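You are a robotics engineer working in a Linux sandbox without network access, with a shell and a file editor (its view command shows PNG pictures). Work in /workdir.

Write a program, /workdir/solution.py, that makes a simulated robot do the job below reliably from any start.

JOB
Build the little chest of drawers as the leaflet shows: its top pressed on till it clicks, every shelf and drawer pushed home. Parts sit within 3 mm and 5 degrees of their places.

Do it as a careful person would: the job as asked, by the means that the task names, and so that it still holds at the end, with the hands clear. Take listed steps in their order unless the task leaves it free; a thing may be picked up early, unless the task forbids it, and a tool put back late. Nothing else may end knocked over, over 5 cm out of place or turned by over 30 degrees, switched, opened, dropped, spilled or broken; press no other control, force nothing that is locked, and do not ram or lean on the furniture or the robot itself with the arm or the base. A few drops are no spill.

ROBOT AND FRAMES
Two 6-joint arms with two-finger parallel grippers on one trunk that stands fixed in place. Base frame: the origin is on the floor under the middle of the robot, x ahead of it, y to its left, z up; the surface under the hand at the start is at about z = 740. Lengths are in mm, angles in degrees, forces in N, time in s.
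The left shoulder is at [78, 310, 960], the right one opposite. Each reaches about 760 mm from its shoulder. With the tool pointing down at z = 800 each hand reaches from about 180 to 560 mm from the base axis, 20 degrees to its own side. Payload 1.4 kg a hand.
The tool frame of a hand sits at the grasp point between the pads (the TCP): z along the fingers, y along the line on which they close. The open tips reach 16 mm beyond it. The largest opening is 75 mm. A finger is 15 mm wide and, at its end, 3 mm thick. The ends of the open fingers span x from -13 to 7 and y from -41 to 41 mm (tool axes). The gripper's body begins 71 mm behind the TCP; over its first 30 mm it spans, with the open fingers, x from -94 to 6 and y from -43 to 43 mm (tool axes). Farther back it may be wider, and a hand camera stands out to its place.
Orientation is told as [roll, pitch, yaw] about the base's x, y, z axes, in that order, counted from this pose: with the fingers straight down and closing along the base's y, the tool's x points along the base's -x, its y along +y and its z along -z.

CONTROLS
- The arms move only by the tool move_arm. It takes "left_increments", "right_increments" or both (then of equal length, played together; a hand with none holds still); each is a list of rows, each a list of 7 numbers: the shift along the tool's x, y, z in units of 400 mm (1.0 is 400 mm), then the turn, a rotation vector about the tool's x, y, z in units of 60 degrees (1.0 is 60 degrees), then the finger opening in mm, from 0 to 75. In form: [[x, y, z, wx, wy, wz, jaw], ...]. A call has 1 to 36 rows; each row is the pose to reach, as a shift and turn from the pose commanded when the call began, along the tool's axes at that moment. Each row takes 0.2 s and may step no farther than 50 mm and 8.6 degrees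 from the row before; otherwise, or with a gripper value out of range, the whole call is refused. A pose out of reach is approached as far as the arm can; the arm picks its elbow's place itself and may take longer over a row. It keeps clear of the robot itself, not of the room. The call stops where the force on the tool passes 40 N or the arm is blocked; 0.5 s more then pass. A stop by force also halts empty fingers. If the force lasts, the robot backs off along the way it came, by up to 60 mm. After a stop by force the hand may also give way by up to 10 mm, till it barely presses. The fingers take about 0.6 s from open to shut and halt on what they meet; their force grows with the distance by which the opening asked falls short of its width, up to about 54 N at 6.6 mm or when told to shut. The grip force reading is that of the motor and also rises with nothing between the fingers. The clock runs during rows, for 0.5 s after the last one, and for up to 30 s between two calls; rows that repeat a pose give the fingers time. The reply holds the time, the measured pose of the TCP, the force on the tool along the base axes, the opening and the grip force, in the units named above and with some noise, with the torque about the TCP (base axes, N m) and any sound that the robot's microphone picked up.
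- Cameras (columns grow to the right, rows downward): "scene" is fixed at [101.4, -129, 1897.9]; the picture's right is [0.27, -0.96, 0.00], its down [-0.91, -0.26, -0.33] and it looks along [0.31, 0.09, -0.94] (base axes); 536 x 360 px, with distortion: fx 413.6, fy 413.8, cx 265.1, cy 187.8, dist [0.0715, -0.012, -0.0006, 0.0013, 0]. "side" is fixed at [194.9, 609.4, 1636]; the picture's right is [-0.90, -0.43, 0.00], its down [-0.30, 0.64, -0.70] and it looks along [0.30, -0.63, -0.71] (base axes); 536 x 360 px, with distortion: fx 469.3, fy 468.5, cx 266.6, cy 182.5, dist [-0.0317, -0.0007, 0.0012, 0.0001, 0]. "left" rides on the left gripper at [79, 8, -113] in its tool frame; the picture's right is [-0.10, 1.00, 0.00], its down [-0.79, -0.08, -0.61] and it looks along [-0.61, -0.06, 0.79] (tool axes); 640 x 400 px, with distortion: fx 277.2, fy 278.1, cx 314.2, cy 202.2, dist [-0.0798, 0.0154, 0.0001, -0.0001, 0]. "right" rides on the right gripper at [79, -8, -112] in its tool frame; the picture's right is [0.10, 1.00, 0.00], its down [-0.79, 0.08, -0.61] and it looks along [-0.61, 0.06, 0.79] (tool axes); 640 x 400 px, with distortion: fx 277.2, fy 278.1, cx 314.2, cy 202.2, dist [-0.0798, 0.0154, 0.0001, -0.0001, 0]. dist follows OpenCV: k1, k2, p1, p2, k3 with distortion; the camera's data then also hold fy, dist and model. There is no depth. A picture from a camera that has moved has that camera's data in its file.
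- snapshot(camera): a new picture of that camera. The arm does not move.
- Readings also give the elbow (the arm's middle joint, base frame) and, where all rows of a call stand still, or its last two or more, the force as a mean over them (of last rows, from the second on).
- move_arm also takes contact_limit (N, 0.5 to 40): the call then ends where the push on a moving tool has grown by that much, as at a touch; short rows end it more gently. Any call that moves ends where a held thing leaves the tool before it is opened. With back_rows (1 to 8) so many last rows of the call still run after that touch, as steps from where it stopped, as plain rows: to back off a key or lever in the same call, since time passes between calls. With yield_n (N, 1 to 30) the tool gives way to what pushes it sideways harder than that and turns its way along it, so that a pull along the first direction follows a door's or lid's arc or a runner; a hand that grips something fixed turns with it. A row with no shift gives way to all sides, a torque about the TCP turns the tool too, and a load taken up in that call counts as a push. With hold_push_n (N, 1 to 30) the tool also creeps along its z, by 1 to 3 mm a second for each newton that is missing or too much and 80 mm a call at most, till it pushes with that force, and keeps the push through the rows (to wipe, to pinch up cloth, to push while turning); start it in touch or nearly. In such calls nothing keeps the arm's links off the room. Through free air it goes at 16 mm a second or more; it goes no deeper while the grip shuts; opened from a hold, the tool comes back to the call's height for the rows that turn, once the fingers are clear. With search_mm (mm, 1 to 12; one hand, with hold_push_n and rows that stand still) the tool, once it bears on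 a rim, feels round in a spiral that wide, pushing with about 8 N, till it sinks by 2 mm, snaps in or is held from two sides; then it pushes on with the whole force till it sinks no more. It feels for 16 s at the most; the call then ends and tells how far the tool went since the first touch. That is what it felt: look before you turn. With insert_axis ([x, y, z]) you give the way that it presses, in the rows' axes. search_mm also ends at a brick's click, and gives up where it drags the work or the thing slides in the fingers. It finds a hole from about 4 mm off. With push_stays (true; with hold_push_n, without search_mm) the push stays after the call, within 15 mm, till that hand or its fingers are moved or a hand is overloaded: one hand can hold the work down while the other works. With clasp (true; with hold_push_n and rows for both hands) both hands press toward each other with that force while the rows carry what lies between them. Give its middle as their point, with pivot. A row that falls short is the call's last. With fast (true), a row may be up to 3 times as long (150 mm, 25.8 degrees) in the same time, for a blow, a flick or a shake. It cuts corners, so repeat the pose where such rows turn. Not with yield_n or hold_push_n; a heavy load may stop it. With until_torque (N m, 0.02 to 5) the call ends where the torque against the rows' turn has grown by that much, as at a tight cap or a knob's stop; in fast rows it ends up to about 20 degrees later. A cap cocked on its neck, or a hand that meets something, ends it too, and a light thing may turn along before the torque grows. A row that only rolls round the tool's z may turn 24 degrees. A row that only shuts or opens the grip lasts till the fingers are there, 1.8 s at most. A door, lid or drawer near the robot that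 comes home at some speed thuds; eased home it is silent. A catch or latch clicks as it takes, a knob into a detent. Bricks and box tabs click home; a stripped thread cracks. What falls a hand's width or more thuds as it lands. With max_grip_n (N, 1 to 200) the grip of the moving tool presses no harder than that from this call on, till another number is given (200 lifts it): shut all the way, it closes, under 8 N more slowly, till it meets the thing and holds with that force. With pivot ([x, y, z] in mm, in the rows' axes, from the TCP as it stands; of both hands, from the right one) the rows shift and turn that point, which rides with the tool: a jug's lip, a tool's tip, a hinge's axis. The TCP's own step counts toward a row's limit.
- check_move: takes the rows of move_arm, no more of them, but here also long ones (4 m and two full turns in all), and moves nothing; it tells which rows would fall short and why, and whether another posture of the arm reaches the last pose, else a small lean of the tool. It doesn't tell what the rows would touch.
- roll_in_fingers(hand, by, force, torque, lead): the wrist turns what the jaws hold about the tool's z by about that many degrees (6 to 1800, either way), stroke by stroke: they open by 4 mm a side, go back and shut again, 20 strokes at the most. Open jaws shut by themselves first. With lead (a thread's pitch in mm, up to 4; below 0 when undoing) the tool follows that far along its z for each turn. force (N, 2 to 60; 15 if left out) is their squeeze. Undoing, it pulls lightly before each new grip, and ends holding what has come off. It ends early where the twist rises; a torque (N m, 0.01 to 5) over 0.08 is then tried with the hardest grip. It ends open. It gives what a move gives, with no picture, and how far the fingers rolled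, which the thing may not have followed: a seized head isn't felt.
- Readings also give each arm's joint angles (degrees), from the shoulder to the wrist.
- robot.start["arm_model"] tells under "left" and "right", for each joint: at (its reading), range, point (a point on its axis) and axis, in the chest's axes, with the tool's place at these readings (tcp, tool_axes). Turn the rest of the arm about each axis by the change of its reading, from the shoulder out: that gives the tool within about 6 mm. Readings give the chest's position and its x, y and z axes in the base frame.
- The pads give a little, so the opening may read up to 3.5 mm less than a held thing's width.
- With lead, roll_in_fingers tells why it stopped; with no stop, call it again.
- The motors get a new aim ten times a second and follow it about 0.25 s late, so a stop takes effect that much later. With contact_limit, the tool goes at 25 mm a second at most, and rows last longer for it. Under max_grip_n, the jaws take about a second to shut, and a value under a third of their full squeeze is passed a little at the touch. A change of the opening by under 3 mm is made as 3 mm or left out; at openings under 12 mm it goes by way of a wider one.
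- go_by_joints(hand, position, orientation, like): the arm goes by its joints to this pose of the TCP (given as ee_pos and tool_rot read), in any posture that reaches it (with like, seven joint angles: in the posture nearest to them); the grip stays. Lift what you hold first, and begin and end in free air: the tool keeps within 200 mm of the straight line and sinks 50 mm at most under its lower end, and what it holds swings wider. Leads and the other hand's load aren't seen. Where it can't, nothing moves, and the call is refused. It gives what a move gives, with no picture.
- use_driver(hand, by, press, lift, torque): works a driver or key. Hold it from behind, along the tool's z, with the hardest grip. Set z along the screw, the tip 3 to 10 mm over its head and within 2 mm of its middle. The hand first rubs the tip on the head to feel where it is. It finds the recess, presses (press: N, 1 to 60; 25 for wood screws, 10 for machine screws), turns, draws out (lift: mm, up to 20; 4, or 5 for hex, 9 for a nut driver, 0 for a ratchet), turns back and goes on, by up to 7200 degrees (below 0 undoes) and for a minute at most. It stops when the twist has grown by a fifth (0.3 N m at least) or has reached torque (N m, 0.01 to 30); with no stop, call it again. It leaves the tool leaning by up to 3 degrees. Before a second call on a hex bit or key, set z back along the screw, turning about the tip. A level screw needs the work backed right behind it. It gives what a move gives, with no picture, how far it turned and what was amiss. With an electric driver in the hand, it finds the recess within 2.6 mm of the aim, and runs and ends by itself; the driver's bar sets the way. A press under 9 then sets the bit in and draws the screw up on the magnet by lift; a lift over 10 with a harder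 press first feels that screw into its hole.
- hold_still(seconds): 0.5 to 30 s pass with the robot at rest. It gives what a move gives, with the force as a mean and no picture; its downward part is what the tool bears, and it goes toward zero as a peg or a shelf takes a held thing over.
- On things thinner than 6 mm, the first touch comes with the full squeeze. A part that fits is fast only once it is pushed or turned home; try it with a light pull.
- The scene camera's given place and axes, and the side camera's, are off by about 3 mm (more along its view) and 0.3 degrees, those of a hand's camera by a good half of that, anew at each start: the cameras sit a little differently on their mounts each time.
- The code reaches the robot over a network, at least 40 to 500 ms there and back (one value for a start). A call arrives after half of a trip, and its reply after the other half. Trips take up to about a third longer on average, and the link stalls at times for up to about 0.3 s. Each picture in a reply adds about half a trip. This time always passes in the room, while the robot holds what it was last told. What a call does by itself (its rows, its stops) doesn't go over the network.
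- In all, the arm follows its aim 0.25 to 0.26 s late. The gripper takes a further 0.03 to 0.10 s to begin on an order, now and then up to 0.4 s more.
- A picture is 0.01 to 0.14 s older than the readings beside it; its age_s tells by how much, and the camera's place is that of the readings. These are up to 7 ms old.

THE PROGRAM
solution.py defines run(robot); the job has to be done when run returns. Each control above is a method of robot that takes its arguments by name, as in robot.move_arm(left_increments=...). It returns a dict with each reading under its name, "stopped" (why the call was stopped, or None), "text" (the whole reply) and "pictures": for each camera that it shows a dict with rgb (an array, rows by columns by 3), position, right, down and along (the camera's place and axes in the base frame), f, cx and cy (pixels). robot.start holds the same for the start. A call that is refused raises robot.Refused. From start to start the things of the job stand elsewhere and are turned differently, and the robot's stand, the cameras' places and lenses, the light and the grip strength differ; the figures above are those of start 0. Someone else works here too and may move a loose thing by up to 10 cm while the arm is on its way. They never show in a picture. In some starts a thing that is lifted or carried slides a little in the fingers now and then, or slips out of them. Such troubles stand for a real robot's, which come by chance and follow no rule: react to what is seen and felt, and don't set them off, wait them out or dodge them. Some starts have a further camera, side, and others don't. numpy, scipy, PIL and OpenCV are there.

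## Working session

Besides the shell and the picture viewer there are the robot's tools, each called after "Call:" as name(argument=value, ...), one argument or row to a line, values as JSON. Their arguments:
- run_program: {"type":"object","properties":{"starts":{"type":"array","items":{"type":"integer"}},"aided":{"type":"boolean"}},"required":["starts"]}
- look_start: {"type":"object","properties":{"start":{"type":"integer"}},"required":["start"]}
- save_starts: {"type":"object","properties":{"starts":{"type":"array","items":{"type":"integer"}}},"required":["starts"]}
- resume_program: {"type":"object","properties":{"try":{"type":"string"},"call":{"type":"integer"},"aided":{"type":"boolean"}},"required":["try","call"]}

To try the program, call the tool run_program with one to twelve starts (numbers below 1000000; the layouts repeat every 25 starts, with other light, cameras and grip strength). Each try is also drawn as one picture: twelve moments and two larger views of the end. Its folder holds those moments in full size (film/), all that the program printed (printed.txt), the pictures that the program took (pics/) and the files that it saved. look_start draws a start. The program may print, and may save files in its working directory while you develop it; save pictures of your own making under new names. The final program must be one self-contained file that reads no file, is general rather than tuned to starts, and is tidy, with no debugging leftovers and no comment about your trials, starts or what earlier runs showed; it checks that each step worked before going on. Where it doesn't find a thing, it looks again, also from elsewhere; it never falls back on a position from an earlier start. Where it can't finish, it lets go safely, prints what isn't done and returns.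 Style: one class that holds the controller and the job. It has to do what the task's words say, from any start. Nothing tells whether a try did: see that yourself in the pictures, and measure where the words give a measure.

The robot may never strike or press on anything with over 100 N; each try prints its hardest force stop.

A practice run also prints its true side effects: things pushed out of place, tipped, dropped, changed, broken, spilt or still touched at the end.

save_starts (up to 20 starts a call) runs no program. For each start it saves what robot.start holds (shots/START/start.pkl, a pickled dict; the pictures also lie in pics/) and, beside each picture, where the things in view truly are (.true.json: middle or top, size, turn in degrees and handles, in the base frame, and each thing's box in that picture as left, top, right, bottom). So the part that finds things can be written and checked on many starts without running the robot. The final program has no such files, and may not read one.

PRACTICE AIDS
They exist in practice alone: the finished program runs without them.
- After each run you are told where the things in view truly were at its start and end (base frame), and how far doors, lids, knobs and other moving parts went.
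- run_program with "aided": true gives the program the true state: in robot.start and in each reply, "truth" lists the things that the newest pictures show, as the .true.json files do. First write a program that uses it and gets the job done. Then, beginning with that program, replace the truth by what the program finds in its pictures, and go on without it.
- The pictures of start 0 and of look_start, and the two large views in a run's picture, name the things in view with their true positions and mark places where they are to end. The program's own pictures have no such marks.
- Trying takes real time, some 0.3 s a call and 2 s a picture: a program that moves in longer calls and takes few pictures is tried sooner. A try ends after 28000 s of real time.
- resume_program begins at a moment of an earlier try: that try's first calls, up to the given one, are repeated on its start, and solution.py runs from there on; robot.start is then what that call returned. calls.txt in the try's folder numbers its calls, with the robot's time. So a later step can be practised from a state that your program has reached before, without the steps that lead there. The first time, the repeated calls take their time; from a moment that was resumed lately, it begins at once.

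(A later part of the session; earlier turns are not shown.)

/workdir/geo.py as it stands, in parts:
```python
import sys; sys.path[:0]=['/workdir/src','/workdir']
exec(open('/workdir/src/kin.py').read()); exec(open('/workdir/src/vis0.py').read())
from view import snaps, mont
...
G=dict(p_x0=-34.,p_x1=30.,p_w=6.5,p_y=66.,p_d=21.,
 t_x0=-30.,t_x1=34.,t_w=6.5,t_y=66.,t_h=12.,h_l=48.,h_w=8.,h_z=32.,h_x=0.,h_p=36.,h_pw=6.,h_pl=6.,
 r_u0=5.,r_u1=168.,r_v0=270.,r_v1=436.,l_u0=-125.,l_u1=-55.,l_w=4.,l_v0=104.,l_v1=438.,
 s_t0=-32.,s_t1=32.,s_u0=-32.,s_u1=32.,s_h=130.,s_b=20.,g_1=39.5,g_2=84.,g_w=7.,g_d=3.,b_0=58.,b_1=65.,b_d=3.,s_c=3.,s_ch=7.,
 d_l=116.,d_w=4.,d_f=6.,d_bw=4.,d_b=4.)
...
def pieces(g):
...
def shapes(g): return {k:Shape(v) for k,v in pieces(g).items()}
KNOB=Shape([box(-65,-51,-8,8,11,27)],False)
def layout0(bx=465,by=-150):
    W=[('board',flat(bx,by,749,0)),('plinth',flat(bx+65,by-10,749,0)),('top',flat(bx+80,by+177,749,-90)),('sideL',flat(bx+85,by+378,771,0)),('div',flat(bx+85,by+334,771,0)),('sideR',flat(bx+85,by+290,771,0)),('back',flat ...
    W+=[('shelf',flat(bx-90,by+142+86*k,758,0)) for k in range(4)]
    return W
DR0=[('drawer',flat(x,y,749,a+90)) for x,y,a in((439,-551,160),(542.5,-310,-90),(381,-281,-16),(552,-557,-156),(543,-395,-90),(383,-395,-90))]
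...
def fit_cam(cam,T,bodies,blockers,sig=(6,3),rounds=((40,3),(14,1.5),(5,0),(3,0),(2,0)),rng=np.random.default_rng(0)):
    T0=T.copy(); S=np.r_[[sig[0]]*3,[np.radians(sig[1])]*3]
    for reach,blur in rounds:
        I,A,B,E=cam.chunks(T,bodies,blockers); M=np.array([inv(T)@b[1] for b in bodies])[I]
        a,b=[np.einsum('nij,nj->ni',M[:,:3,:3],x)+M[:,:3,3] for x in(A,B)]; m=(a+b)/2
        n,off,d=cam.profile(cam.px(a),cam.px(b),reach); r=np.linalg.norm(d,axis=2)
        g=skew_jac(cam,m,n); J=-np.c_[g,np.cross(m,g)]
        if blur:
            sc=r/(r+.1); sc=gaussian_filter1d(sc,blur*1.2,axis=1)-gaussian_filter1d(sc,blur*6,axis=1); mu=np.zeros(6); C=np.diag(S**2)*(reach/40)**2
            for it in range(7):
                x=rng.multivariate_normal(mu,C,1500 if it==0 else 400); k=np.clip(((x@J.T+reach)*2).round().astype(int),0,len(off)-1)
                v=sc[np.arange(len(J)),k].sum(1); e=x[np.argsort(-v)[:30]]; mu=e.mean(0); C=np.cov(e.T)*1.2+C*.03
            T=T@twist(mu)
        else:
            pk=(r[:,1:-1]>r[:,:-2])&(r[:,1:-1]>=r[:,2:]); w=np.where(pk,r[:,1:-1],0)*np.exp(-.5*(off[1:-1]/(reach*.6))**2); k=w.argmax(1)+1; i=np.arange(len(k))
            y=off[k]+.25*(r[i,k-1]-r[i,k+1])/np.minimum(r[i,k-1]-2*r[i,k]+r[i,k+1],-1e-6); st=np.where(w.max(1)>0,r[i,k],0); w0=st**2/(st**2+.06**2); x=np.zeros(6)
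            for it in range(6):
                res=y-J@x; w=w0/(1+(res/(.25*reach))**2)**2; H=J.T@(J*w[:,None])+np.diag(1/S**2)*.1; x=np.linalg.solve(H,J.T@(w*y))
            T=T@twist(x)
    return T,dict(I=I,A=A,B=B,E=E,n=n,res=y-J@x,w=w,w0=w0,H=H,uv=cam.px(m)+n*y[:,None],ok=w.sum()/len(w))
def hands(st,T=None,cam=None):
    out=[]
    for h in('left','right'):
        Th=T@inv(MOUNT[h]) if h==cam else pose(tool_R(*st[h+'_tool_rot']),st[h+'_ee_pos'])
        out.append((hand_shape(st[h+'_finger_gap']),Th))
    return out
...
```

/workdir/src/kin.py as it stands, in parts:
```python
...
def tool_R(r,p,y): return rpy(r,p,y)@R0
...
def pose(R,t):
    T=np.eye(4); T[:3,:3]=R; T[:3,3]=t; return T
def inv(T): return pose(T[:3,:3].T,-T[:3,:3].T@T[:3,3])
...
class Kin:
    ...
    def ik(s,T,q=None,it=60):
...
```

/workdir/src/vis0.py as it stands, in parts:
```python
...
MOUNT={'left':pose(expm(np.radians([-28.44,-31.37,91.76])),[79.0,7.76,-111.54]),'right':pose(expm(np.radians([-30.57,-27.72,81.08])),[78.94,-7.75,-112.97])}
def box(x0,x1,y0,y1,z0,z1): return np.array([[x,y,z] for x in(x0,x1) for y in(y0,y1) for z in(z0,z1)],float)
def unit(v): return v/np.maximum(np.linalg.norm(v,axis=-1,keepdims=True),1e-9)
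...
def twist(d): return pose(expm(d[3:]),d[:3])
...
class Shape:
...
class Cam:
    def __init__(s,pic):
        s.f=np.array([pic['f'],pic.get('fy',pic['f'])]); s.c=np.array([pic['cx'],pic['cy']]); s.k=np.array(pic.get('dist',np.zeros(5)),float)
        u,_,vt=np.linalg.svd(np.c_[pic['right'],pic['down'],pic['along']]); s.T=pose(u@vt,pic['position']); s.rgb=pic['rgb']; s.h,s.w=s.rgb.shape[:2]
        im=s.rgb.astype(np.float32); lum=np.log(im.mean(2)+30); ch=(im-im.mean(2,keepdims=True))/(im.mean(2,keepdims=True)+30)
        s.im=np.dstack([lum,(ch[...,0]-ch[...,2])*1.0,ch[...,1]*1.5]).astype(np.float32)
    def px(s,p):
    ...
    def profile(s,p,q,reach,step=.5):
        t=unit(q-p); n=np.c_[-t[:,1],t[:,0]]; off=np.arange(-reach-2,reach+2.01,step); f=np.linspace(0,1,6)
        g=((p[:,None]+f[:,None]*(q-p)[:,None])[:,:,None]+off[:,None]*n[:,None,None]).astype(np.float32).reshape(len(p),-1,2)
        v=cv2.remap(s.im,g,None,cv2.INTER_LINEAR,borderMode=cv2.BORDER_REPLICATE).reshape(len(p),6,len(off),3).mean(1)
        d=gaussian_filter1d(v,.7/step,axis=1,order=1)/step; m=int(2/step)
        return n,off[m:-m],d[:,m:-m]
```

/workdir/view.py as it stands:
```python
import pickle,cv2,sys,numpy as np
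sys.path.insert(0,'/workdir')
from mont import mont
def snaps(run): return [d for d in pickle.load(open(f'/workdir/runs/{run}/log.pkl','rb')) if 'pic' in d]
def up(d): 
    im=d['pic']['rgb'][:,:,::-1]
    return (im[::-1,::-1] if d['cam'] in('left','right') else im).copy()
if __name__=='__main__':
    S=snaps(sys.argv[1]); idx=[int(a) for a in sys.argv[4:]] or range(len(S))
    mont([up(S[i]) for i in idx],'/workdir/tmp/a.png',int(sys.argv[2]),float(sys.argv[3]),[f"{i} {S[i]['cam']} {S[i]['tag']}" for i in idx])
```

Call:
run_program(
  starts=[75,100,125,150],
)

```text
start 75: the program ran to its end; ended at 420 s after 287 calls; force stops 0; side effects: none; picture: runs/007_start75/film.png
truly, at the start (base frame, mm): chest side middle [556.0, 228.0, 833.0], turned -90.0 degrees; chest divider middle [550.0, 184.0, 833.0], turned -90.0 degrees; chest side middle [556.0, 140.0, 833.0], turned -90.0 degrees; chest back panel middle [550.0, 267.0, 820.0], turned 0.0 degrees; chest shelf middle [375.0, 250.0, 761.0], turned -90.0 degrees; chest shelf middle [375.0, 164.0, 761.0], turned -90.0 degrees; chest shelf middle [375.0, 78.0, 761.0], turned -90.0 degrees; chest shelf middle [375.0, -8.0, 761.0], turned -90.0 degrees; blue screw drawer middle [439.0, -551.0, 768.0], turned 160.0 degrees; blue screw drawer middle [542.0, -310.0, 768.0], turned -90.0 degrees; yellow screw drawer middle [381.0, -281.0, 768.0], turned -16.0 degrees; yellow screw drawer middle [552.0, -557.0, 768.0], turned -156.0 degrees; red screw drawer middle [543.0, -395.0, 768.0], turned -90.0 degrees; red screw drawer middle [383.0, -395.0, 768.0], turned -90.0 degrees; chest top middle [545.0, 27.0, 771.0], turned 0.0 degrees; hinge box middle [360.0, -785.0, 748.0],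 turned -6.0 degrees
truly, at the end (base frame, mm): chest side middle [556.0, 228.0, 833.0], turned -90.0 degrees; chest divider middle [550.0, 184.0, 833.0], turned -90.0 degrees; chest side middle [556.0, 140.0, 833.0], turned -90.0 degrees; chest back panel middle [550.0, 267.0, 820.0], turned 0.0 degrees; chest shelf middle [375.0, 250.0, 761.0], turned -90.0 degrees; chest shelf middle [375.0, 164.0, 761.0], turned -90.0 degrees; chest shelf middle [375.0, 78.0, 761.0], turned -90.0 degrees; chest shelf middle [375.0, -8.0, 761.0], turned -90.0 degrees; blue screw drawer middle [439.0, -551.0, 768.0], turned 160.0 degrees; blue screw drawer middle [542.0, -310.0, 768.0], turned -90.0 degrees; yellow screw drawer middle [381.0, -281.0, 768.0], turned -16.0 degrees; yellow screw drawer middle [552.0, -557.0, 768.0], turned -156.0 degrees; red screw drawer middle [543.0, -395.0, 768.0], turned -90.0 degrees; red screw drawer middle [383.0, -395.0, 768.0], turned -90.0 degrees; chest top middle [545.0, 27.0, 771.0], turned 0.0 degrees; hinge box middle [360.0, -785.0, 748.0], turned -6.0 degrees

start 100: the program ran to its end; ended at 302 s after 287 calls; force stops 0; side effects: none; picture: runs/007_start100/film.png
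truly, at the start (base frame, mm): chest side middle [556.0, 228.0, 833.0], turned -90.0 degrees; chest divider middle [550.0, 184.0, 833.0], turned -90.0 degrees; chest side middle [556.0, 140.0, 833.0], turned -90.0 degrees; chest back panel middle [550.0, 267.0, 820.0], turned 0.0 degrees; chest shelf middle [375.0, 250.0, 761.0], turned -90.0 degrees; chest shelf middle [375.0, 164.0, 761.0], turned -90.0 degrees; chest shelf middle [375.0, 78.0, 761.0], turned -90.0 degrees; chest shelf middle [375.0, -8.0, 761.0], turned -90.0 degrees; blue screw drawer middle [439.0, -551.0, 768.0], turned 160.0 degrees; blue screw drawer middle [542.0, -310.0, 768.0], turned -90.0 degrees; yellow screw drawer middle [381.0, -281.0, 768.0], turned -16.0 degrees; yellow screw drawer middle [552.0, -557.0, 768.0], turned -156.0 degrees; red screw drawer middle [543.0, -395.0, 768.0], turned -90.0 degrees; red screw drawer middle [383.0, -395.0, 768.0], turned -90.0 degrees; chest top middle [545.0, 27.0, 771.0], turned 0.0 degrees; hinge box middle [360.0, -785.0, 748.0], turned -6.0 degrees
truly, at the end (base frame, mm): chest side middle [556.0, 228.0, 833.0], turned -90.0 degrees; chest divider middle [550.0, 184.0, 833.0], turned -90.0 degrees; chest side middle [556.0, 140.0, 833.0], turned -90.0 degrees; chest back panel middle [550.0, 267.0, 820.0], turned 0.0 degrees; chest shelf middle [375.0, 250.0, 761.0], turned -90.0 degrees; chest shelf middle [375.0, 164.0, 761.0], turned -90.0 degrees; chest shelf middle [375.0, 78.0, 761.0], turned -90.0 degrees; chest shelf middle [375.0, -8.0, 761.0], turned -90.0 degrees; blue screw drawer middle [439.0, -551.0, 768.0], turned 160.0 degrees; blue screw drawer middle [542.0, -310.0, 768.0], turned -90.0 degrees; yellow screw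 drawer middle [381.0, -281.0, 768.0], turned -16.0 degrees; yellow screw drawer middle [552.0, -557.0, 768.0], turned -156.0 degrees; red screw drawer middle [543.0, -395.0, 768.0], turned -90.0 degrees; red screw drawer middle [383.0, -395.0, 768.0], turned -90.0 degrees; chest top middle [545.0, 27.0, 771.0], turned 0.0 degrees; hinge box middle [360.0, -785.0, 748.0], turned -6.0 degrees

start 125: the program ran to its end; ended at 292 s after 287 calls; force stops 0; side effects: none; picture: runs/007_start125/film.png
truly, at the start (base frame, mm): chest side middle [556.0, 228.0, 833.0], turned -90.0 degrees; chest divider middle [550.0, 184.0, 833.0], turned -90.0 degrees; chest side middle [556.0, 140.0, 833.0], turned -90.0 degrees; chest back panel middle [550.0, 267.0, 820.0], turned 0.0 degrees; chest shelf middle [375.0, 250.0, 761.0], turned -90.0 degrees; chest shelf middle [375.0, 164.0, 761.0], turned -90.0 degrees; chest shelf middle [375.0, 78.0, 761.0], turned -90.0 degrees; chest shelf middle [375.0, -8.0, 761.0], turned -90.0 degrees; blue screw drawer middle [439.0, -551.0, 768.0], turned 160.0 degrees; blue screw drawer middle [542.0, -310.0, 768.0], turned -90.0 degrees; yellow screw drawer middle [381.0, -281.0, 768.0], turned -16.0 degrees; yellow screw drawer middle [552.0, -557.0, 768.0], turned -156.0 degrees; red screw drawer middle [543.0, -395.0, 768.0], turned -90.0 degrees; red screw drawer middle [383.0, -395.0, 768.0], turned -90.0 degrees; chest top middle [545.0, 27.0, 771.0], turned 0.0 degrees; chest parts board middle [465.0, -150.0, 755.0], turned -90.0 degrees
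truly, at the end (base frame, mm): chest side middle [556.0, 228.0, 833.0], turned -90.0 degrees; chest divider middle [550.0, 184.0, 833.0], turned -90.0 degrees; chest side middle [556.0, 140.0, 833.0], turned -90.0 degrees; chest back panel middle [550.0, 267.0, 820.0], turned 0.0 degrees; chest shelf middle [375.0, 250.0, 761.0], turned -90.0 degrees; chest shelf middle [375.0, 164.0, 761.0], turned -90.0 degrees; chest shelf middle [375.0, 78.0, 761.0], turned -90.0 degrees; chest shelf middle [375.0, -8.0, 761.0], turned -90.0 degrees; blue screw drawer middle [439.0, -551.0, 768.0], turned 160.0 degrees; blue screw drawer middle [542.0, -310.0, 768.0], turned -90.0 degrees; yellow screw drawer middle [381.0, -281.0, 768.0], turned -16.0 degrees; yellow screw drawer middle [552.0, -557.0, 768.0], turned -156.0 degrees; red screw drawer middle [543.0, -395.0, 768.0], turned -90.0 degrees; red screw drawer middle [383.0, -395.0, 768.0], turned -90.0 degrees; chest top middle [545.0, 27.0, 771.0], turned 0.0 degrees; hinge box middle [360.0, -785.0, 748.0], turned -6.0 degrees

start 150: the program ran to its end; ended at 342 s after 287 calls; force stops 0; side effects: none; picture: runs/007_start150/film.png
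truly, at the start (base frame, mm): chest side middle [556.0, 228.0, 833.0], turned -90.0 degrees; chest divider middle [550.0, 184.0, 833.0], turned -90.0 degrees; chest side middle [556.0, 140.0, 833.0], turned -90.0 degrees; chest back panel middle [550.0, 267.0, 820.0], turned 0.0 degrees; chest shelf middle [375.0, 250.0, 761.0], turned -90.0 degrees; chest shelf middle [375.0, 164.0, 761.0], turned -90.0 degrees; chest shelf middle [375.0, 78.0, 761.0], turned -90.0 degrees; chest shelf middle [375.0, -8.0, 761.0], turned -90.0 degrees; blue screw drawer middle [439.0, -551.0, 768.0], turned 160.0 degrees; blue screw drawer middle [542.0, -310.0, 768.0], turned -90.0 degrees; yellow screw drawer middle [381.0, -281.0, 768.0], turned -16.0 degrees; yellow screw drawer middle [552.0, -557.0, 768.0], turned -156.0 degrees; red screw drawer middle [543.0, -395.0, 768.0], turned -90.0 degrees; red screw drawer middle [383.0, -395.0, 768.0], turned -90.0 degrees; chest top middle [545.0, 27.0, 771.0], turned 0.0 degrees; hinge box middle [360.0, -785.0, 748.0], turned -6.0 degrees
truly, at the end (base frame, mm): chest side middle [556.0, 228.0, 833.0], turned -90.0 degrees; chest divider middle [550.0, 184.0, 833.0], turned -90.0 degrees; chest side middle [556.0, 140.0, 833.0], turned -90.0 degrees; chest back panel middle [550.0, 267.0, 820.0], turned 0.0 degrees; chest shelf middle [375.0, 250.0, 761.0], turned -90.0 degrees; chest shelf middle [375.0, 164.0, 761.0], turned -90.0 degrees; chest shelf middle [375.0, 78.0, 761.0], turned -90.0 degrees; chest shelf middle [375.0, -8.0, 761.0], turned -90.0 degrees; blue screw drawer middle [439.0, -551.0, 768.0], turned 160.0 degrees; blue screw drawer middle [542.0, -310.0, 768.0], turned -90.0 degrees; yellow screw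 drawer middle [381.0, -281.0, 768.0], turned -16.0 degrees; yellow screw drawer middle [552.0, -557.0, 768.0], turned -156.0 degrees; red screw drawer middle [543.0, -395.0, 768.0], turned -90.0 degrees; red screw drawer middle [383.0, -395.0, 768.0], turned -90.0 degrees; chest top middle [545.0, 27.0, 771.0], turned 0.0 degrees; hinge box middle [360.0, -785.0, 748.0], turned -6.0 degrees
```

```bash
cd /workdir; ls runs; df -h . | tail -1
```

```text
003_start3
004_start0
005_start0
006_start25
006_start50
007_start100
007_start125
007_start150
007_start75
/dev/vda        252G  1.9G   80G   3% /
```

```bash
cd /workdir; cat > fitall.py <<'E'
from geo import *
import os
os.environ['OMP_NUM_THREADS']='1'
def job(run,g,prev=None):
    SH=shapes(g); W=layout0()+DR0; bodies=[(SH[n],T) for n,T in W]; out=[]
    for j,d in enumerate(snaps(run)):
        if d['cam']=='scene': continue
        cam=Cam(d['pic']); bl=lambda T:hands(d['state'],T,d['cam'])+[(KNOB,T) for n,T in DR0]
        if prev is None:
            c=[fit_cam(cam,cam.T,bodies,bl(cam.T),rng=np.random.default_rng(s)) for s in range(2)]; T=max(c,key=lambda x:x[1]['ok'])[0]
        else: T=prev[j]['T']
        T,inf=fit_cam(cam,T,bodies,bl(T),rounds=((3,0),(2,0)))
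        out.append(dict(T=T,C=cam.T,inf=inf,cam=d['cam'],tag=d['tag'],state=d['state']))
    return out
if __name__=='__main__':
    from multiprocessing import Pool
    runs=['007_start75','007_start100','007_start125','007_start150']
    with Pool(2) as p: R=p.starmap(job,[(r,G) for r in runs])
    pickle.dump(dict(zip(runs,R)),open('tmp/fits.pkl','wb'))
    for r,o in zip(runs,R):
        print(r,np.array([f['inf']['ok'] for f in o]).round(2).tolist())
E
OMP_NUM_THREADS=1 OPENBLAS_NUM_THREADS=1 python3 fitall.py
```

```text
007_start75 [0.29, 0.29, 0.3, 0.29, 0.3, 0.38, 0.27, 0.31, 0.29, 0.3, 0.36, 0.32, 0.31, 0.3, 0.29, 0.29, 0.3, 0.3, 0.29, 0.34, 0.36, 0.37, 0.33, 0.33, 0.35, 0.31, 0.33, 0.34, 0.33, 0.33, 0.34, 0.27, 0.35, 0.29, 0.29, 0.34, 0.29, 0.28, 0.44, 0.44, 0.44, 0.43, 0.44, 0.46, 0.45, 0.47, 0.44, 0.44, 0.48, 0.47, 0.46, 0.46, 0.47, 0.47, 0.47, 0.47, 0.49, 0.49, 0.48, 0.47, 0.47, 0.5, 0.42, 0.51, 0.41, 0.4, 0.38, 0.39, 0.39, 0.46, 0.5, 0.49, 0.42, 0.44, 0.49, 0.52]
007_start100 [0.27, 0.28, 0.29, 0.29, 0.28, 0.36, 0.3, 0.31, 0.27, 0.29, 0.33, 0.34, 0.3, 0.26, 0.25, 0.25, 0.25, 0.26, 0.28, 0.3, 0.37, 0.35, 0.3, 0.33, 0.34, 0.31, 0.32, 0.32, 0.32, 0.32, 0.32, 0.3, 0.33, 0.3, 0.29, 0.31, 0.29, 0.29, 0.29, 0.29, 0.29, 0.29, 0.3, 0.28, 0.28, 0.29, 0.28, 0.3, 0.31, 0.27, 0.29, 0.28, 0.26, 0.29, 0.27, 0.28, 0.33, 0.33, 0.33, 0.34, 0.34, 0.3, 0.29, 0.29, 0.27, 0.28, 0.27, 0.28, 0.28, 0.32, 0.32, 0.29, 0.28, 0.31, 0.33, 0.34]
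007_start125 [0.32, 0.31, 0.31, 0.32, 0.31, 0.35, 0.29, 0.28, 0.28, 0.28, 0.33, 0.33, 0.3, 0.26, 0.24, 0.26, 0.25, 0.25, 0.28, 0.29, 0.36, 0.35, 0.31, 0.3, 0.34, 0.28, 0.31, 0.31, 0.32, 0.31, 0.31, 0.29, 0.32, 0.29, 0.28, 0.29, 0.28, 0.27, 0.39, 0.39, 0.38, 0.37, 0.38, 0.38, 0.37, 0.35, 0.37, 0.37, 0.4, 0.38, 0.37, 0.38, 0.37, 0.38, 0.36, 0.38, 0.41, 0.45, 0.42, 0.4, 0.4, 0.41, 0.37, 0.41, 0.34, 0.34, 0.33, 0.33, 0.34, 0.38, 0.41, 0.4, 0.35, 0.4, 0.4, 0.4]
007_start150 [0.36, 0.36, 0.37, 0.36, 0.35, 0.45, 0.38, 0.38, 0.35, 0.39, 0.38, 0.42, 0.39, 0.34, 0.33, 0.34, 0.35, 0.34, 0.33, 0.37, 0.45, 0.38, 0.36, 0.44, 0.44, 0.38, 0.4, 0.38, 0.4, 0.39, 0.39, 0.41, 0.38, 0.36, 0.34, 0.39, 0.38, 0.35, 0.45, 0.45, 0.45, 0.44, 0.44, 0.44, 0.44, 0.45, 0.43, 0.44, 0.45, 0.41, 0.45, 0.42, 0.44, 0.43, 0.43, 0.43, 0.49, 0.49, 0.49, 0.45, 0.46, 0.47, 0.43, 0.44, 0.38, 0.4, 0.36, 0.37, 0.38, 0.43, 0.48, 0.48, 0.4, 0.47, 0.47, 0.47]
```

```bash
cd /workdir; export OMP_NUM_THREADS=1 OPENBLAS_NUM_THREADS=1; python3 - <<'E'
import re
s=open('src/vis0.py').read()
s=s.replace("""        im=s.rgb.astype(np.float32); lum=np.log(im.mean(2)+30); ch=(im-im.mean(2,keepdims=True))/(im.mean(2,keepdims=True)+30)
        s.im=np.dstack([lum,(ch[...,0]-ch[...,2])*1.0,ch[...,1]*1.5]).astype(np.float32)""",
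"""        im=(s.rgb/255.)**GAMMA; lum=im.mean(2)
        s.im=np.dstack([lum,(im[...,0]-im[...,2])*.7,(im[...,1]-lum)*1.5]).astype(np.float32)""")
s=s.replace("""        return n,off[m:-m],d[:,m:-m]""","""        d=d/(gaussian_filter1d(v[...,:1],6/step,axis=1)+.15**GAMMA)/GAMMA
        return n,off[m:-m],d[:,m:-m]""")
s=s.replace("def box(","GAMMA=float(__import__('os').environ.get('GAM',1))\ndef box(",1)
open('src/vis0.py','w').write(s)
s=open('geo.py').read()
s=s.replace("ok=w.sum()/len(w))","ok=w.sum()/len(w),J=J,g=g,y=y,sgn=np.sign(d[i,k,0])*np.minimum(1,np.abs(d[i,k,0])/.15),last=x)")
open('geo.py','w').write(s)
E
cat > fitgeo.py <<'E'
from geo import *
import json,os
from multiprocessing import Pool
R=pickle.load(open('tmp/fits.pkl','rb'))
if os.path.exists('tmp/G.json'): g0,dW=json.load(open('tmp/G.json')); dW=np.array(dW); G.update(g0)
else: dW=np.zeros((17,6))
for a in sys.argv[2:]: k,v=a.split('='); G[k]=float(v)
keys=list(G); W0=layout0()+DR0; NP=len(keys)+17*6+2
def job(a):
    run,g,dW,fits,reach=a; SH=shapes(g); DS=[]
    for k in keys:
        P=pieces({**g,k:g[k]+.2}); P0=pieces(g); D={}
        for n in P:
            if any(np.abs(x-y).max()>0 for x,y in zip(P[n],P0[n])):
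                s=Shape(P[n]); m=(np.abs(SH[n].a[:,None]-s.a).sum(2)+np.abs(SH[n].b[:,None]-s.b).sum(2)).argmin(1); d=((s.a+s.b)[m]-SH[n].a-SH[n].b)/.4; d[np.abs(d).max(1)>3]=0; D[n]=d
        DS.append(D)
    bodies=[(SH[n],T@twist(d)) for (n,T),d in zip(W0,dW)]; H=np.zeros((NP,NP)); b=np.zeros(NP); tot=0
    for d,f in zip(snaps(run),fits):
        if '_' in f['tag']: continue
        cam=Cam(d['pic']); T,inf=fit_cam(cam,f['T'],bodies,hands(d['state'],f['T'],d['cam'])+[(KNOB,T) for n,T in DR0],rounds=((2.5,0),(reach,0))); f['T']=T; f['inf']=inf
        I,E=inf['I'],inf['E']; M=np.array([inv(T)@x[1] for x in bodies])[I]; gb=np.einsum('ni,nij->nj',inf['g'],M[:,:3,:3]); K=np.zeros((len(I),NP)); m=(inf['A']+inf['B'])/2
        for i,(n,_) in enumerate(W0):
            k=I==i; K[k,len(keys)+6*i:len(keys)+6*i+6]=np.c_[gb[k],np.cross(m[k],gb[k])]
            for j,D in enumerate(DS):
                if n in D: K[k,j]=(gb[k]*D[n][E[k]]).sum(1)
        K[:,-1 if d['cam']=='left' else -2]=inf['sgn']; w=inf['w']; J=inf['J']; y=inf['res']
        Q=np.linalg.solve(J.T@(J*w[:,None])+1e-6*np.eye(6),(J*w[:,None]).T@K); K=K-J@Q; H+=K.T@(K*w[:,None]); b+=K.T@(w*y); tot+=w.sum()
    return H,b,fits,tot
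for it in range(int(sys.argv[1])):
    reach=3 if it<int(sys.argv[1])-2 else 2
    with Pool(2) as p: o=p.map(job,[(r,G,dW,R[r],reach) for r in R])
    H=sum(x[0] for x in o); b=sum(x[1] for x in o); R={r:x[2] for r,x in zip(R,o)}
    sp=np.full((17,6),1e-5); sp[11:]=[.3,.3,1e-5,1e-5,1e-5,.005]; sp[6]=[.5,.5,.3,.01,.02,.005]; sp[3:6]=[.2,.1,.1,.003,.001,.002]; sp[2,:2]=.2; sp[7:11,:2]=.05
    pr=np.r_[np.full(len(keys),1.),1/sp.ravel()**2,1,1]; x=np.linalg.solve(H+np.diag(pr),b-np.r_[np.zeros(len(keys)),dW.ravel(),0,0]*pr)
    for j,k in enumerate(keys): G[k]+=1.4*x[j]
    dW=dW+x[len(keys):-2].reshape(17,6); print(it,sum(x[3] for x in o),'bias',x[-2:])
print({k:round(float(v),2) for k,v in G.items()}); print((dW*[1,1,1,57.3,57.3,57.3])[2:].round(2).tolist())
json.dump([G,dW.tolist()],open('tmp/G.json','w')); pickle.dump(R,open('tmp/fits.pkl','wb'))
E
time python3 fitgeo.py 6 r_u0=11 r_u1=160 r_v0=268 r_v1=438 p_x0=-33 p_x1=32
```

```text
0 66011.25695329317 bias [-0.06 -0.12]
1 73076.60010876643 bias [-0.07 -0.12]
2 74263.3495217819 bias [-0.07 -0.11]
3 74677.51399465777 bias [-0.07 -0.11]
4 63729.501145398775 bias [-0.05 -0.08]
5 63891.18265890305 bias [-0.05 -0.08]
{'p_x0': -32.43, 'p_x1': 32.29, 'p_w': 6.14, 'p_y': 65.96, 'p_d': 20.81, 't_x0': -32.44, 't_x1': 32.5, 't_w': 6.15, 't_y': 65.81, 't_h': 11.96, 'h_l': 47.05, 'h_w': 7.32, 'h_z': 30.85, 'h_x': -0.03, 'h_p': 35.92, 'h_pw': 6.76, 'h_pl': 5.27, 'r_u0': 12.48, 'r_u1': 159.73, 'r_v0': 268.57, 'r_v1': 436.37, 'l_u0': -124.96, 'l_u1': -54.89, 'l_w': 5.1, 'l_v0': 105.08, 'l_v1': 436.42, 's_t0': -32.0, 's_t1': 32.01, 's_u0': -32.1, 's_u1': 31.92, 's_h': 130.74, 's_b': 19.13, 'g_1': 39.29, 'g_2': 85.01, 'g_w': 7.38, 'g_d': 3.59, 'b_0': 56.53, 'b_1': 65.47, 'b_d': 3.89, 's_c': 2.85, 's_ch': 6.94, 'd_l': 114.29, 'd_w':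 3.66, 'd_f': 6.84, 'd_bw': 4.12, 'd_b': 3.93}
[[-0.03, 0.01, -0.0, 0.0, -0.0, -0.0], [0.07, 0.1, 0.14, -0.06, 0.05, 0.01], [0.12, 0.07, 0.08, -0.06, 0.03, 0.08], [0.07, 0.21, 0.11, -0.0, 0.02, 0.01], [-2.55, 0.39, 0.13, -0.11, 1.8, -0.24], [0.03, -0.03, -0.0, 0.0, 0.0, 0.0], [-0.02, -0.0, -0.0, 0.0, 0.0, -0.0], [-0.01, 0.04, -0.0, 0.0, 0.0, 0.0], [-0.04, 0.11, -0.0, 0.0, 0.0, 0.0], [-0.11, -0.04, -0.0, 0.0, -0.0, 0.2], [-0.5, -0.25, -0.0, -0.0, -0.0, -0.05], [-0.66, -0.05, -0.0, -0.0, 0.0, 0.52], [-0.1, -0.02, -0.0, 0.0, -0.0, -0.18], [-0.87, -0.33, -0.0, 0.0, -0.0, -0.1], [-0.64, -0.1, 0.0, -0.0, -0.0, -0.14]]
real	0m44.792s
user	1m25.657s
sys	0m2.294s
```

```bash
cd /workdir; export OMP_NUM_THREADS=1 OPENBLAS_NUM_THREADS=1; cat > fiterr.py <<'E'
from geo import *
R=pickle.load(open('tmp/fits.pkl','rb')); st=pickle.load(open('shots/0/start.pkl','rb'))
for run,F in R.items():
  for h in('left','right'):
    K=Kin(st,h); D=[]
    for f in F:
        if f['cam']!=h: continue
        s=f['state']; M=pose(tool_R(*s[h+'_tool_rot']),s[h+'_ee_pos']); q,_=K.ik(M,np.radians(s[h+'_joint angles'])[[0,1,3,4,5,6]])
        X=inv(M)@f['C']; Tt=f['T']@inv(MOUNT[h]); qt,_=K.ik(Tt,q); qc,_=K.ik(s['cmd'][h],q)
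        D.append(np.r_[np.degrees(q),np.degrees(qt-q),np.degrees(q-qc),X[:3,3]])
    D=np.array(D); print(run,h,'mean',D[:,6:12].mean(0),'std',D[:,6:12].std(0),D[:,18:].std(0))
    if run=='007_start150' and h=='right':
        for f,d in zip([f for f in F if f['cam']==h],D): print('%9s'%f['tag'][5:],d[:6].round(0),d[6:12],d[12:18].round(1))
E
python3 fiterr.py
```

```text
Traceback (most recent call last):
  File "/workdir/fiterr.py", line 9, in <module>
    X=inv(M)@f['C']; Tt=f['T']@inv(MOUNT[h]); qt,_=K.ik(Tt,q); qc,_=K.ik(s['cmd'][h],q)
                                                                         ~^^^^^^^
KeyError: 'cmd'
```

```bash
cd /workdir; export OMP_NUM_THREADS=1 OPENBLAS_NUM_THREADS=1; python3 - <<'E'
from geo import *
R=pickle.load(open('tmp/fits.pkl','rb'))
for run,F in R.items():
    L=pickle.load(open(f'runs/{run}/log.pkl','rb')); C=[L[i-1]['cmd'] for i,d in enumerate(L) if 'pic' in d]
    for f,c in zip(F,C): f['state']['cmd']=c
pickle.dump(R,open('tmp/fits.pkl','wb'))
E
python3 fiterr.py
```

```text
007_start75 left mean [ 0.4  -1.9   1.91 -1.87  0.24  0.55] std [0.84 0.53 0.59 0.58 0.83 0.54] [0.32 0.25 0.21]
007_start75 right mean [-1.69  0.65 -0.47  0.76 -2.49  1.63] std [0.45 0.68 1.07 0.73 0.38 0.46] [0.3  0.45 0.22]
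007_start100 left mean [ 0.42 -2.55  2.17 -1.59  0.32  0.88] std [1.03 0.62 0.64 0.68 0.92 0.7 ] [0.29 0.17 0.18]
007_start100 right mean [-1.48  0.46 -0.28  0.79 -2.46  1.6 ] std [0.32 0.52 0.85 0.68 0.39 0.31] [0.18 0.27 0.19]
007_start125 left mean [ 0.8  -2.29  2.04 -1.71  0.69  1.27] std [0.97 0.82 0.89 0.74 0.91 0.64] [0.35 0.21 0.24]
007_start125 right mean [-1.44 -0.07 -0.35  1.41 -2.56  1.68] std [0.29 0.55 0.92 0.81 0.28 0.28] [0.36 0.36 0.21]
007_start150 left mean [ 0.32 -2.3   1.73 -1.42  0.13  0.5 ] std [0.92 0.51 0.48 0.66 0.88 0.59] [0.23 0.32 0.19]
007_start150 right mean [-1.1   0.39  0.14  0.26 -2.35  2.05] std [0.2  0.24 0.46 0.54 0.19 0.33] [0.35 0.18 0.2 ]
       p0 [-23.  11. 113.  26.  52. -47.] [-1.03  0.62 -0.51  0.87 -2.46  2.59] [-0.3 -0.6 -0.6  0.8  0.4  0.1]
     p0_0 [-22.  11. 113.  26.  51. -47.] [-0.56  0.74 -0.74  1.01 -2.33  2.62] [ 0.4 -0.4 -0.5  0.6 -0.2 -0.5]
     p0_1 [-23.  11. 114.  25.  52. -47.] [-0.92  0.79 -0.72  0.96 -2.38  2.64] [-0.1 -0.4 -0.1 -0.4  0.6  0.4]
     p0_2 [-23.  12. 114.  26.  51. -47.] [-0.9   0.76 -0.61  0.93 -2.38  2.6 ] [-0.2  0.7 -0.3  0.5 -0.3 -0.4]
     p0_3 [-23.  11. 115.  25.  51. -47.] [-0.79  0.71 -0.69  1.02 -2.37  2.61] [-0.2 -0.8  0.8 -0.7  0.1  0.3]
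       p1 [ 18.   3. 101.  62.  91.  30.] [-1.17  0.18  0.16  0.3  -2.22  2.22] [ 0.1 -0.2  0.  -0.  -0.1 -0.1]
       p2 [-20. -10. 125.  43.  76. -30.] [-0.9   0.6  -0.12  0.3  -2.59  2.4 ] [ 0.2 -0.7 -0.7  0.8  0.7  0.2]
       p3 [ 50.  -1. 133.   8. 116.  25.] [-1.43  0.2   0.65 -0.29 -2.59  1.51] [-0.  -0.7 -0.7  1.1 -0.1 -0.1]
       p4 [ 20. -17. 138.  29. 102.   4.] [-1.22  0.3   0.4  -0.23 -2.5   1.85] [ 0.2 -0.6 -0.3  0.6  0.2  0.3]
       p5 [  7. -22. 138.  31.  90.   6.] [-1.14  0.43  0.12  0.07 -2.5   2.08] [ 0.1 -0.3 -0.8  0.9  0.2 -0.2]
       p6 [ -6. -13. 125.  44.  91.  25.] [-0.91  0.45  0.09 -0.14 -2.48  2.3 ] [ 0.1 -0.6 -0.5  0.7 -0.3 -0.4]
       p7 [ 24.  26.  96.  19.  59. -25.] [-1.14  0.25  0.09  1.06 -2.21  2.11] [-0.  -0.8 -0.8  0.9  0.5  0.4]
       p8 [ 22.  -9. 129.  40. 115.  37.] [-1.27  0.43  0.3  -0.48 -2.44  1.69] [ 0.1 -0.5 -0.5  0.8 -0.2 -0.1]
       p9 [ 32.  -0. 131.   6. 116.  21.] [-1.36  0.43  0.23 -0.13 -2.59  1.76] [-0.2 -0.6 -0.5  0.7  0.4  0.1]
     p9_0 [ 33.   1. 131.   5. 115.  20.] [-1.01  0.65  0.12 -0.18 -2.57  1.78] [ 0.5  0.1 -0.3 -0.2 -0.3 -0.5]
     p9_1 [ 32.   1. 131.   5. 116.  21.] [-1.32  0.68  0.13 -0.23 -2.51  1.86] [-0.1  0.1 -0.2  0.2  0.4  0.3]
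     p9_2 [ 32.   1. 131.   4. 115.  20.] [-1.37  0.74 -0.01 -0.06 -2.54  1.81] [-0.4  0.7 -0.2 -0.9 -0.7 -0.6]
     p9_3 [ 32.   1. 131.   5. 116.  21.] [-1.01  0.76  0.02 -0.11 -2.42  1.9 ] [0.3 0.  0.1 0.  0.5 0.2]
      p10 [-9. 28. 71. 69. 89. -0.] [-0.77  0.46 -0.31  0.55 -2.38  2.42] [-0.  -0.4 -0.2  0.3  0.2  0.2]
      p11 [  2.  10.  88.  70.  93. -27.] [-1.2   0.09  0.34  0.27 -2.48  2.26] [-0.3  0.6 -0.2  0.1 -0.5  0.1]
      p12 [-37. -10. 108.  77.  54. -95.] [-1.03  0.61 -0.21  0.82 -2.47  1.92] [ 0.4 -0.4  0.  -0.6  0.4  0.6]
      p13 [  7.  11. 110.  25. 100.  14.] [-1.24  0.5  -0.18  0.34 -2.69  2.08] [-0.1 -0.7 -0.6  0.6 -0.3 -0.1]
      p14 [  2.   6. 107.  60.  94.  15.] [-0.85  0.32  0.02  0.15 -2.25  2.3 ] [ 0.2 -0.2 -0.4  0.3  0.3 -0.1]
      p15 [ 35.  16.  93.  43.  83. -25.] [-1.26  0.03  0.53  0.65 -2.2   2.02] [-0.1 -0.5 -0.2  0.3  0.6  0.2]
      p16 [  3. -20. 147.  24.  87. -19.] [-1.16  0.62  0.13 -0.06 -2.55  2.04] [ 0.4 -0.6 -0.5  0.7  0.4  0.4]
      p17 [  5.  13. 111.  20.  58. -42.] [-1.15  0.5  -0.32  1.12 -2.3   2.12] [-0.1 -0.7 -0.5  0.7  0.3  0.2]
      p18 [ 60.  24. 100.  43. 126.  66.] [-1.24  0.02  1.07 -0.65 -2.06  1.57] [-0.1 -0.7 -0.5  0.8 -0.3 -0. ]
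    p18_0 [ 60.  25. 100.  42. 126.  65.] [-1.12  0.18  0.92 -0.6  -2.04  1.55] [ 0.1  0.2 -0.2 -0.3 -0.2 -0.5]
    p18_1 [ 59.  25. 101.  42. 126.  66.] [-1.45  0.29  0.76 -0.47 -2.02  1.66] [-0.5 -0.4  0.6  0.5  0.2  0.3]
    p18_2 [ 59.  24. 102.  41. 126.  65.] [-1.46  0.14  0.93 -0.58 -2.12  1.52] [-0.3 -0.7  1.1 -1.  -0.5 -0.7]
    p18_3 [ 60.  26. 100.  43. 127.  66.] [-1.15  0.25  0.84 -0.51 -2.06  1.56] [ 0.4  1.1 -0.5  0.7  0.7  0.7]
      p19 [ 44.  23. 100.  27.  68. -27.] [-0.87  0.01  0.64  0.86 -1.97  2.02] [ 0.3 -1.   0.   0.1  0.6  0.3]
      p20 [ 10. -22. 131.  34.  60. -41.] [-1.29  0.28  0.23  0.75 -2.58  1.83] [ 0.   0.2 -0.5  0.6  0.2  0.1]
      p21 [ -6.   6.  99.  63.  77. -45.] [-0.94  0.26 -0.07  0.69 -2.37  2.19] [ 0.1 -0.6 -0.   0.1 -0.3 -0.2]
      p22 [22. 43. 62. 51. 87. 10.] [-0.96  0.38  0.14  0.5  -2.1   2.26] [-0.1  1.4 -0.9  0.8 -0.2 -0.4]
      p23 [  4. -14. 126.  47.  82. -22.] [-1.14  0.19  0.16  0.43 -2.39  2.1 ] [ 0.2 -0.5 -0.3  0.2  0.3  0.1]
      p24 [ 29.   7. 117.  25.  89. -14.] [-1.15  0.13  0.49  0.28 -2.29  2.01] [-0.1 -0.7 -0.4  0.6 -0.3 -0.2]
      p25 [ 14.  41.  67.  67.  82. -50.] [-0.98 -0.04  0.39  0.53 -2.07  2.26] [  2.3  -8.7  12.8 -10.6  -1.3   6.7]
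```

```bash
cd /workdir && ls && ls runs && wc -l src/*.py *.py
```

```text
fitall.py
fiterr.py
fitgeo.py
geo.py
mont.py
pics
reach.py
runs
shots
solution.py
src
start0
tmp
tools_truth.py
view.py
003_start3
004_start0
005_start0
006_start25
006_start50
007_start100
007_start125
007_start150
007_start75
   38 src/kin.py
   95 src/vis0.py
   18 src/x1.py
   23 src/x2.py
   25 src/x3.py
   14 src/x4.py
   29 src/xbase.py
   21 fitall.py
   13 fiterr.py
   38 fitgeo.py
   85 geo.py
   14 mont.py
   31 reach.py
   81 solution.py
   13 tools_truth.py
   10 view.py
  548 total
```

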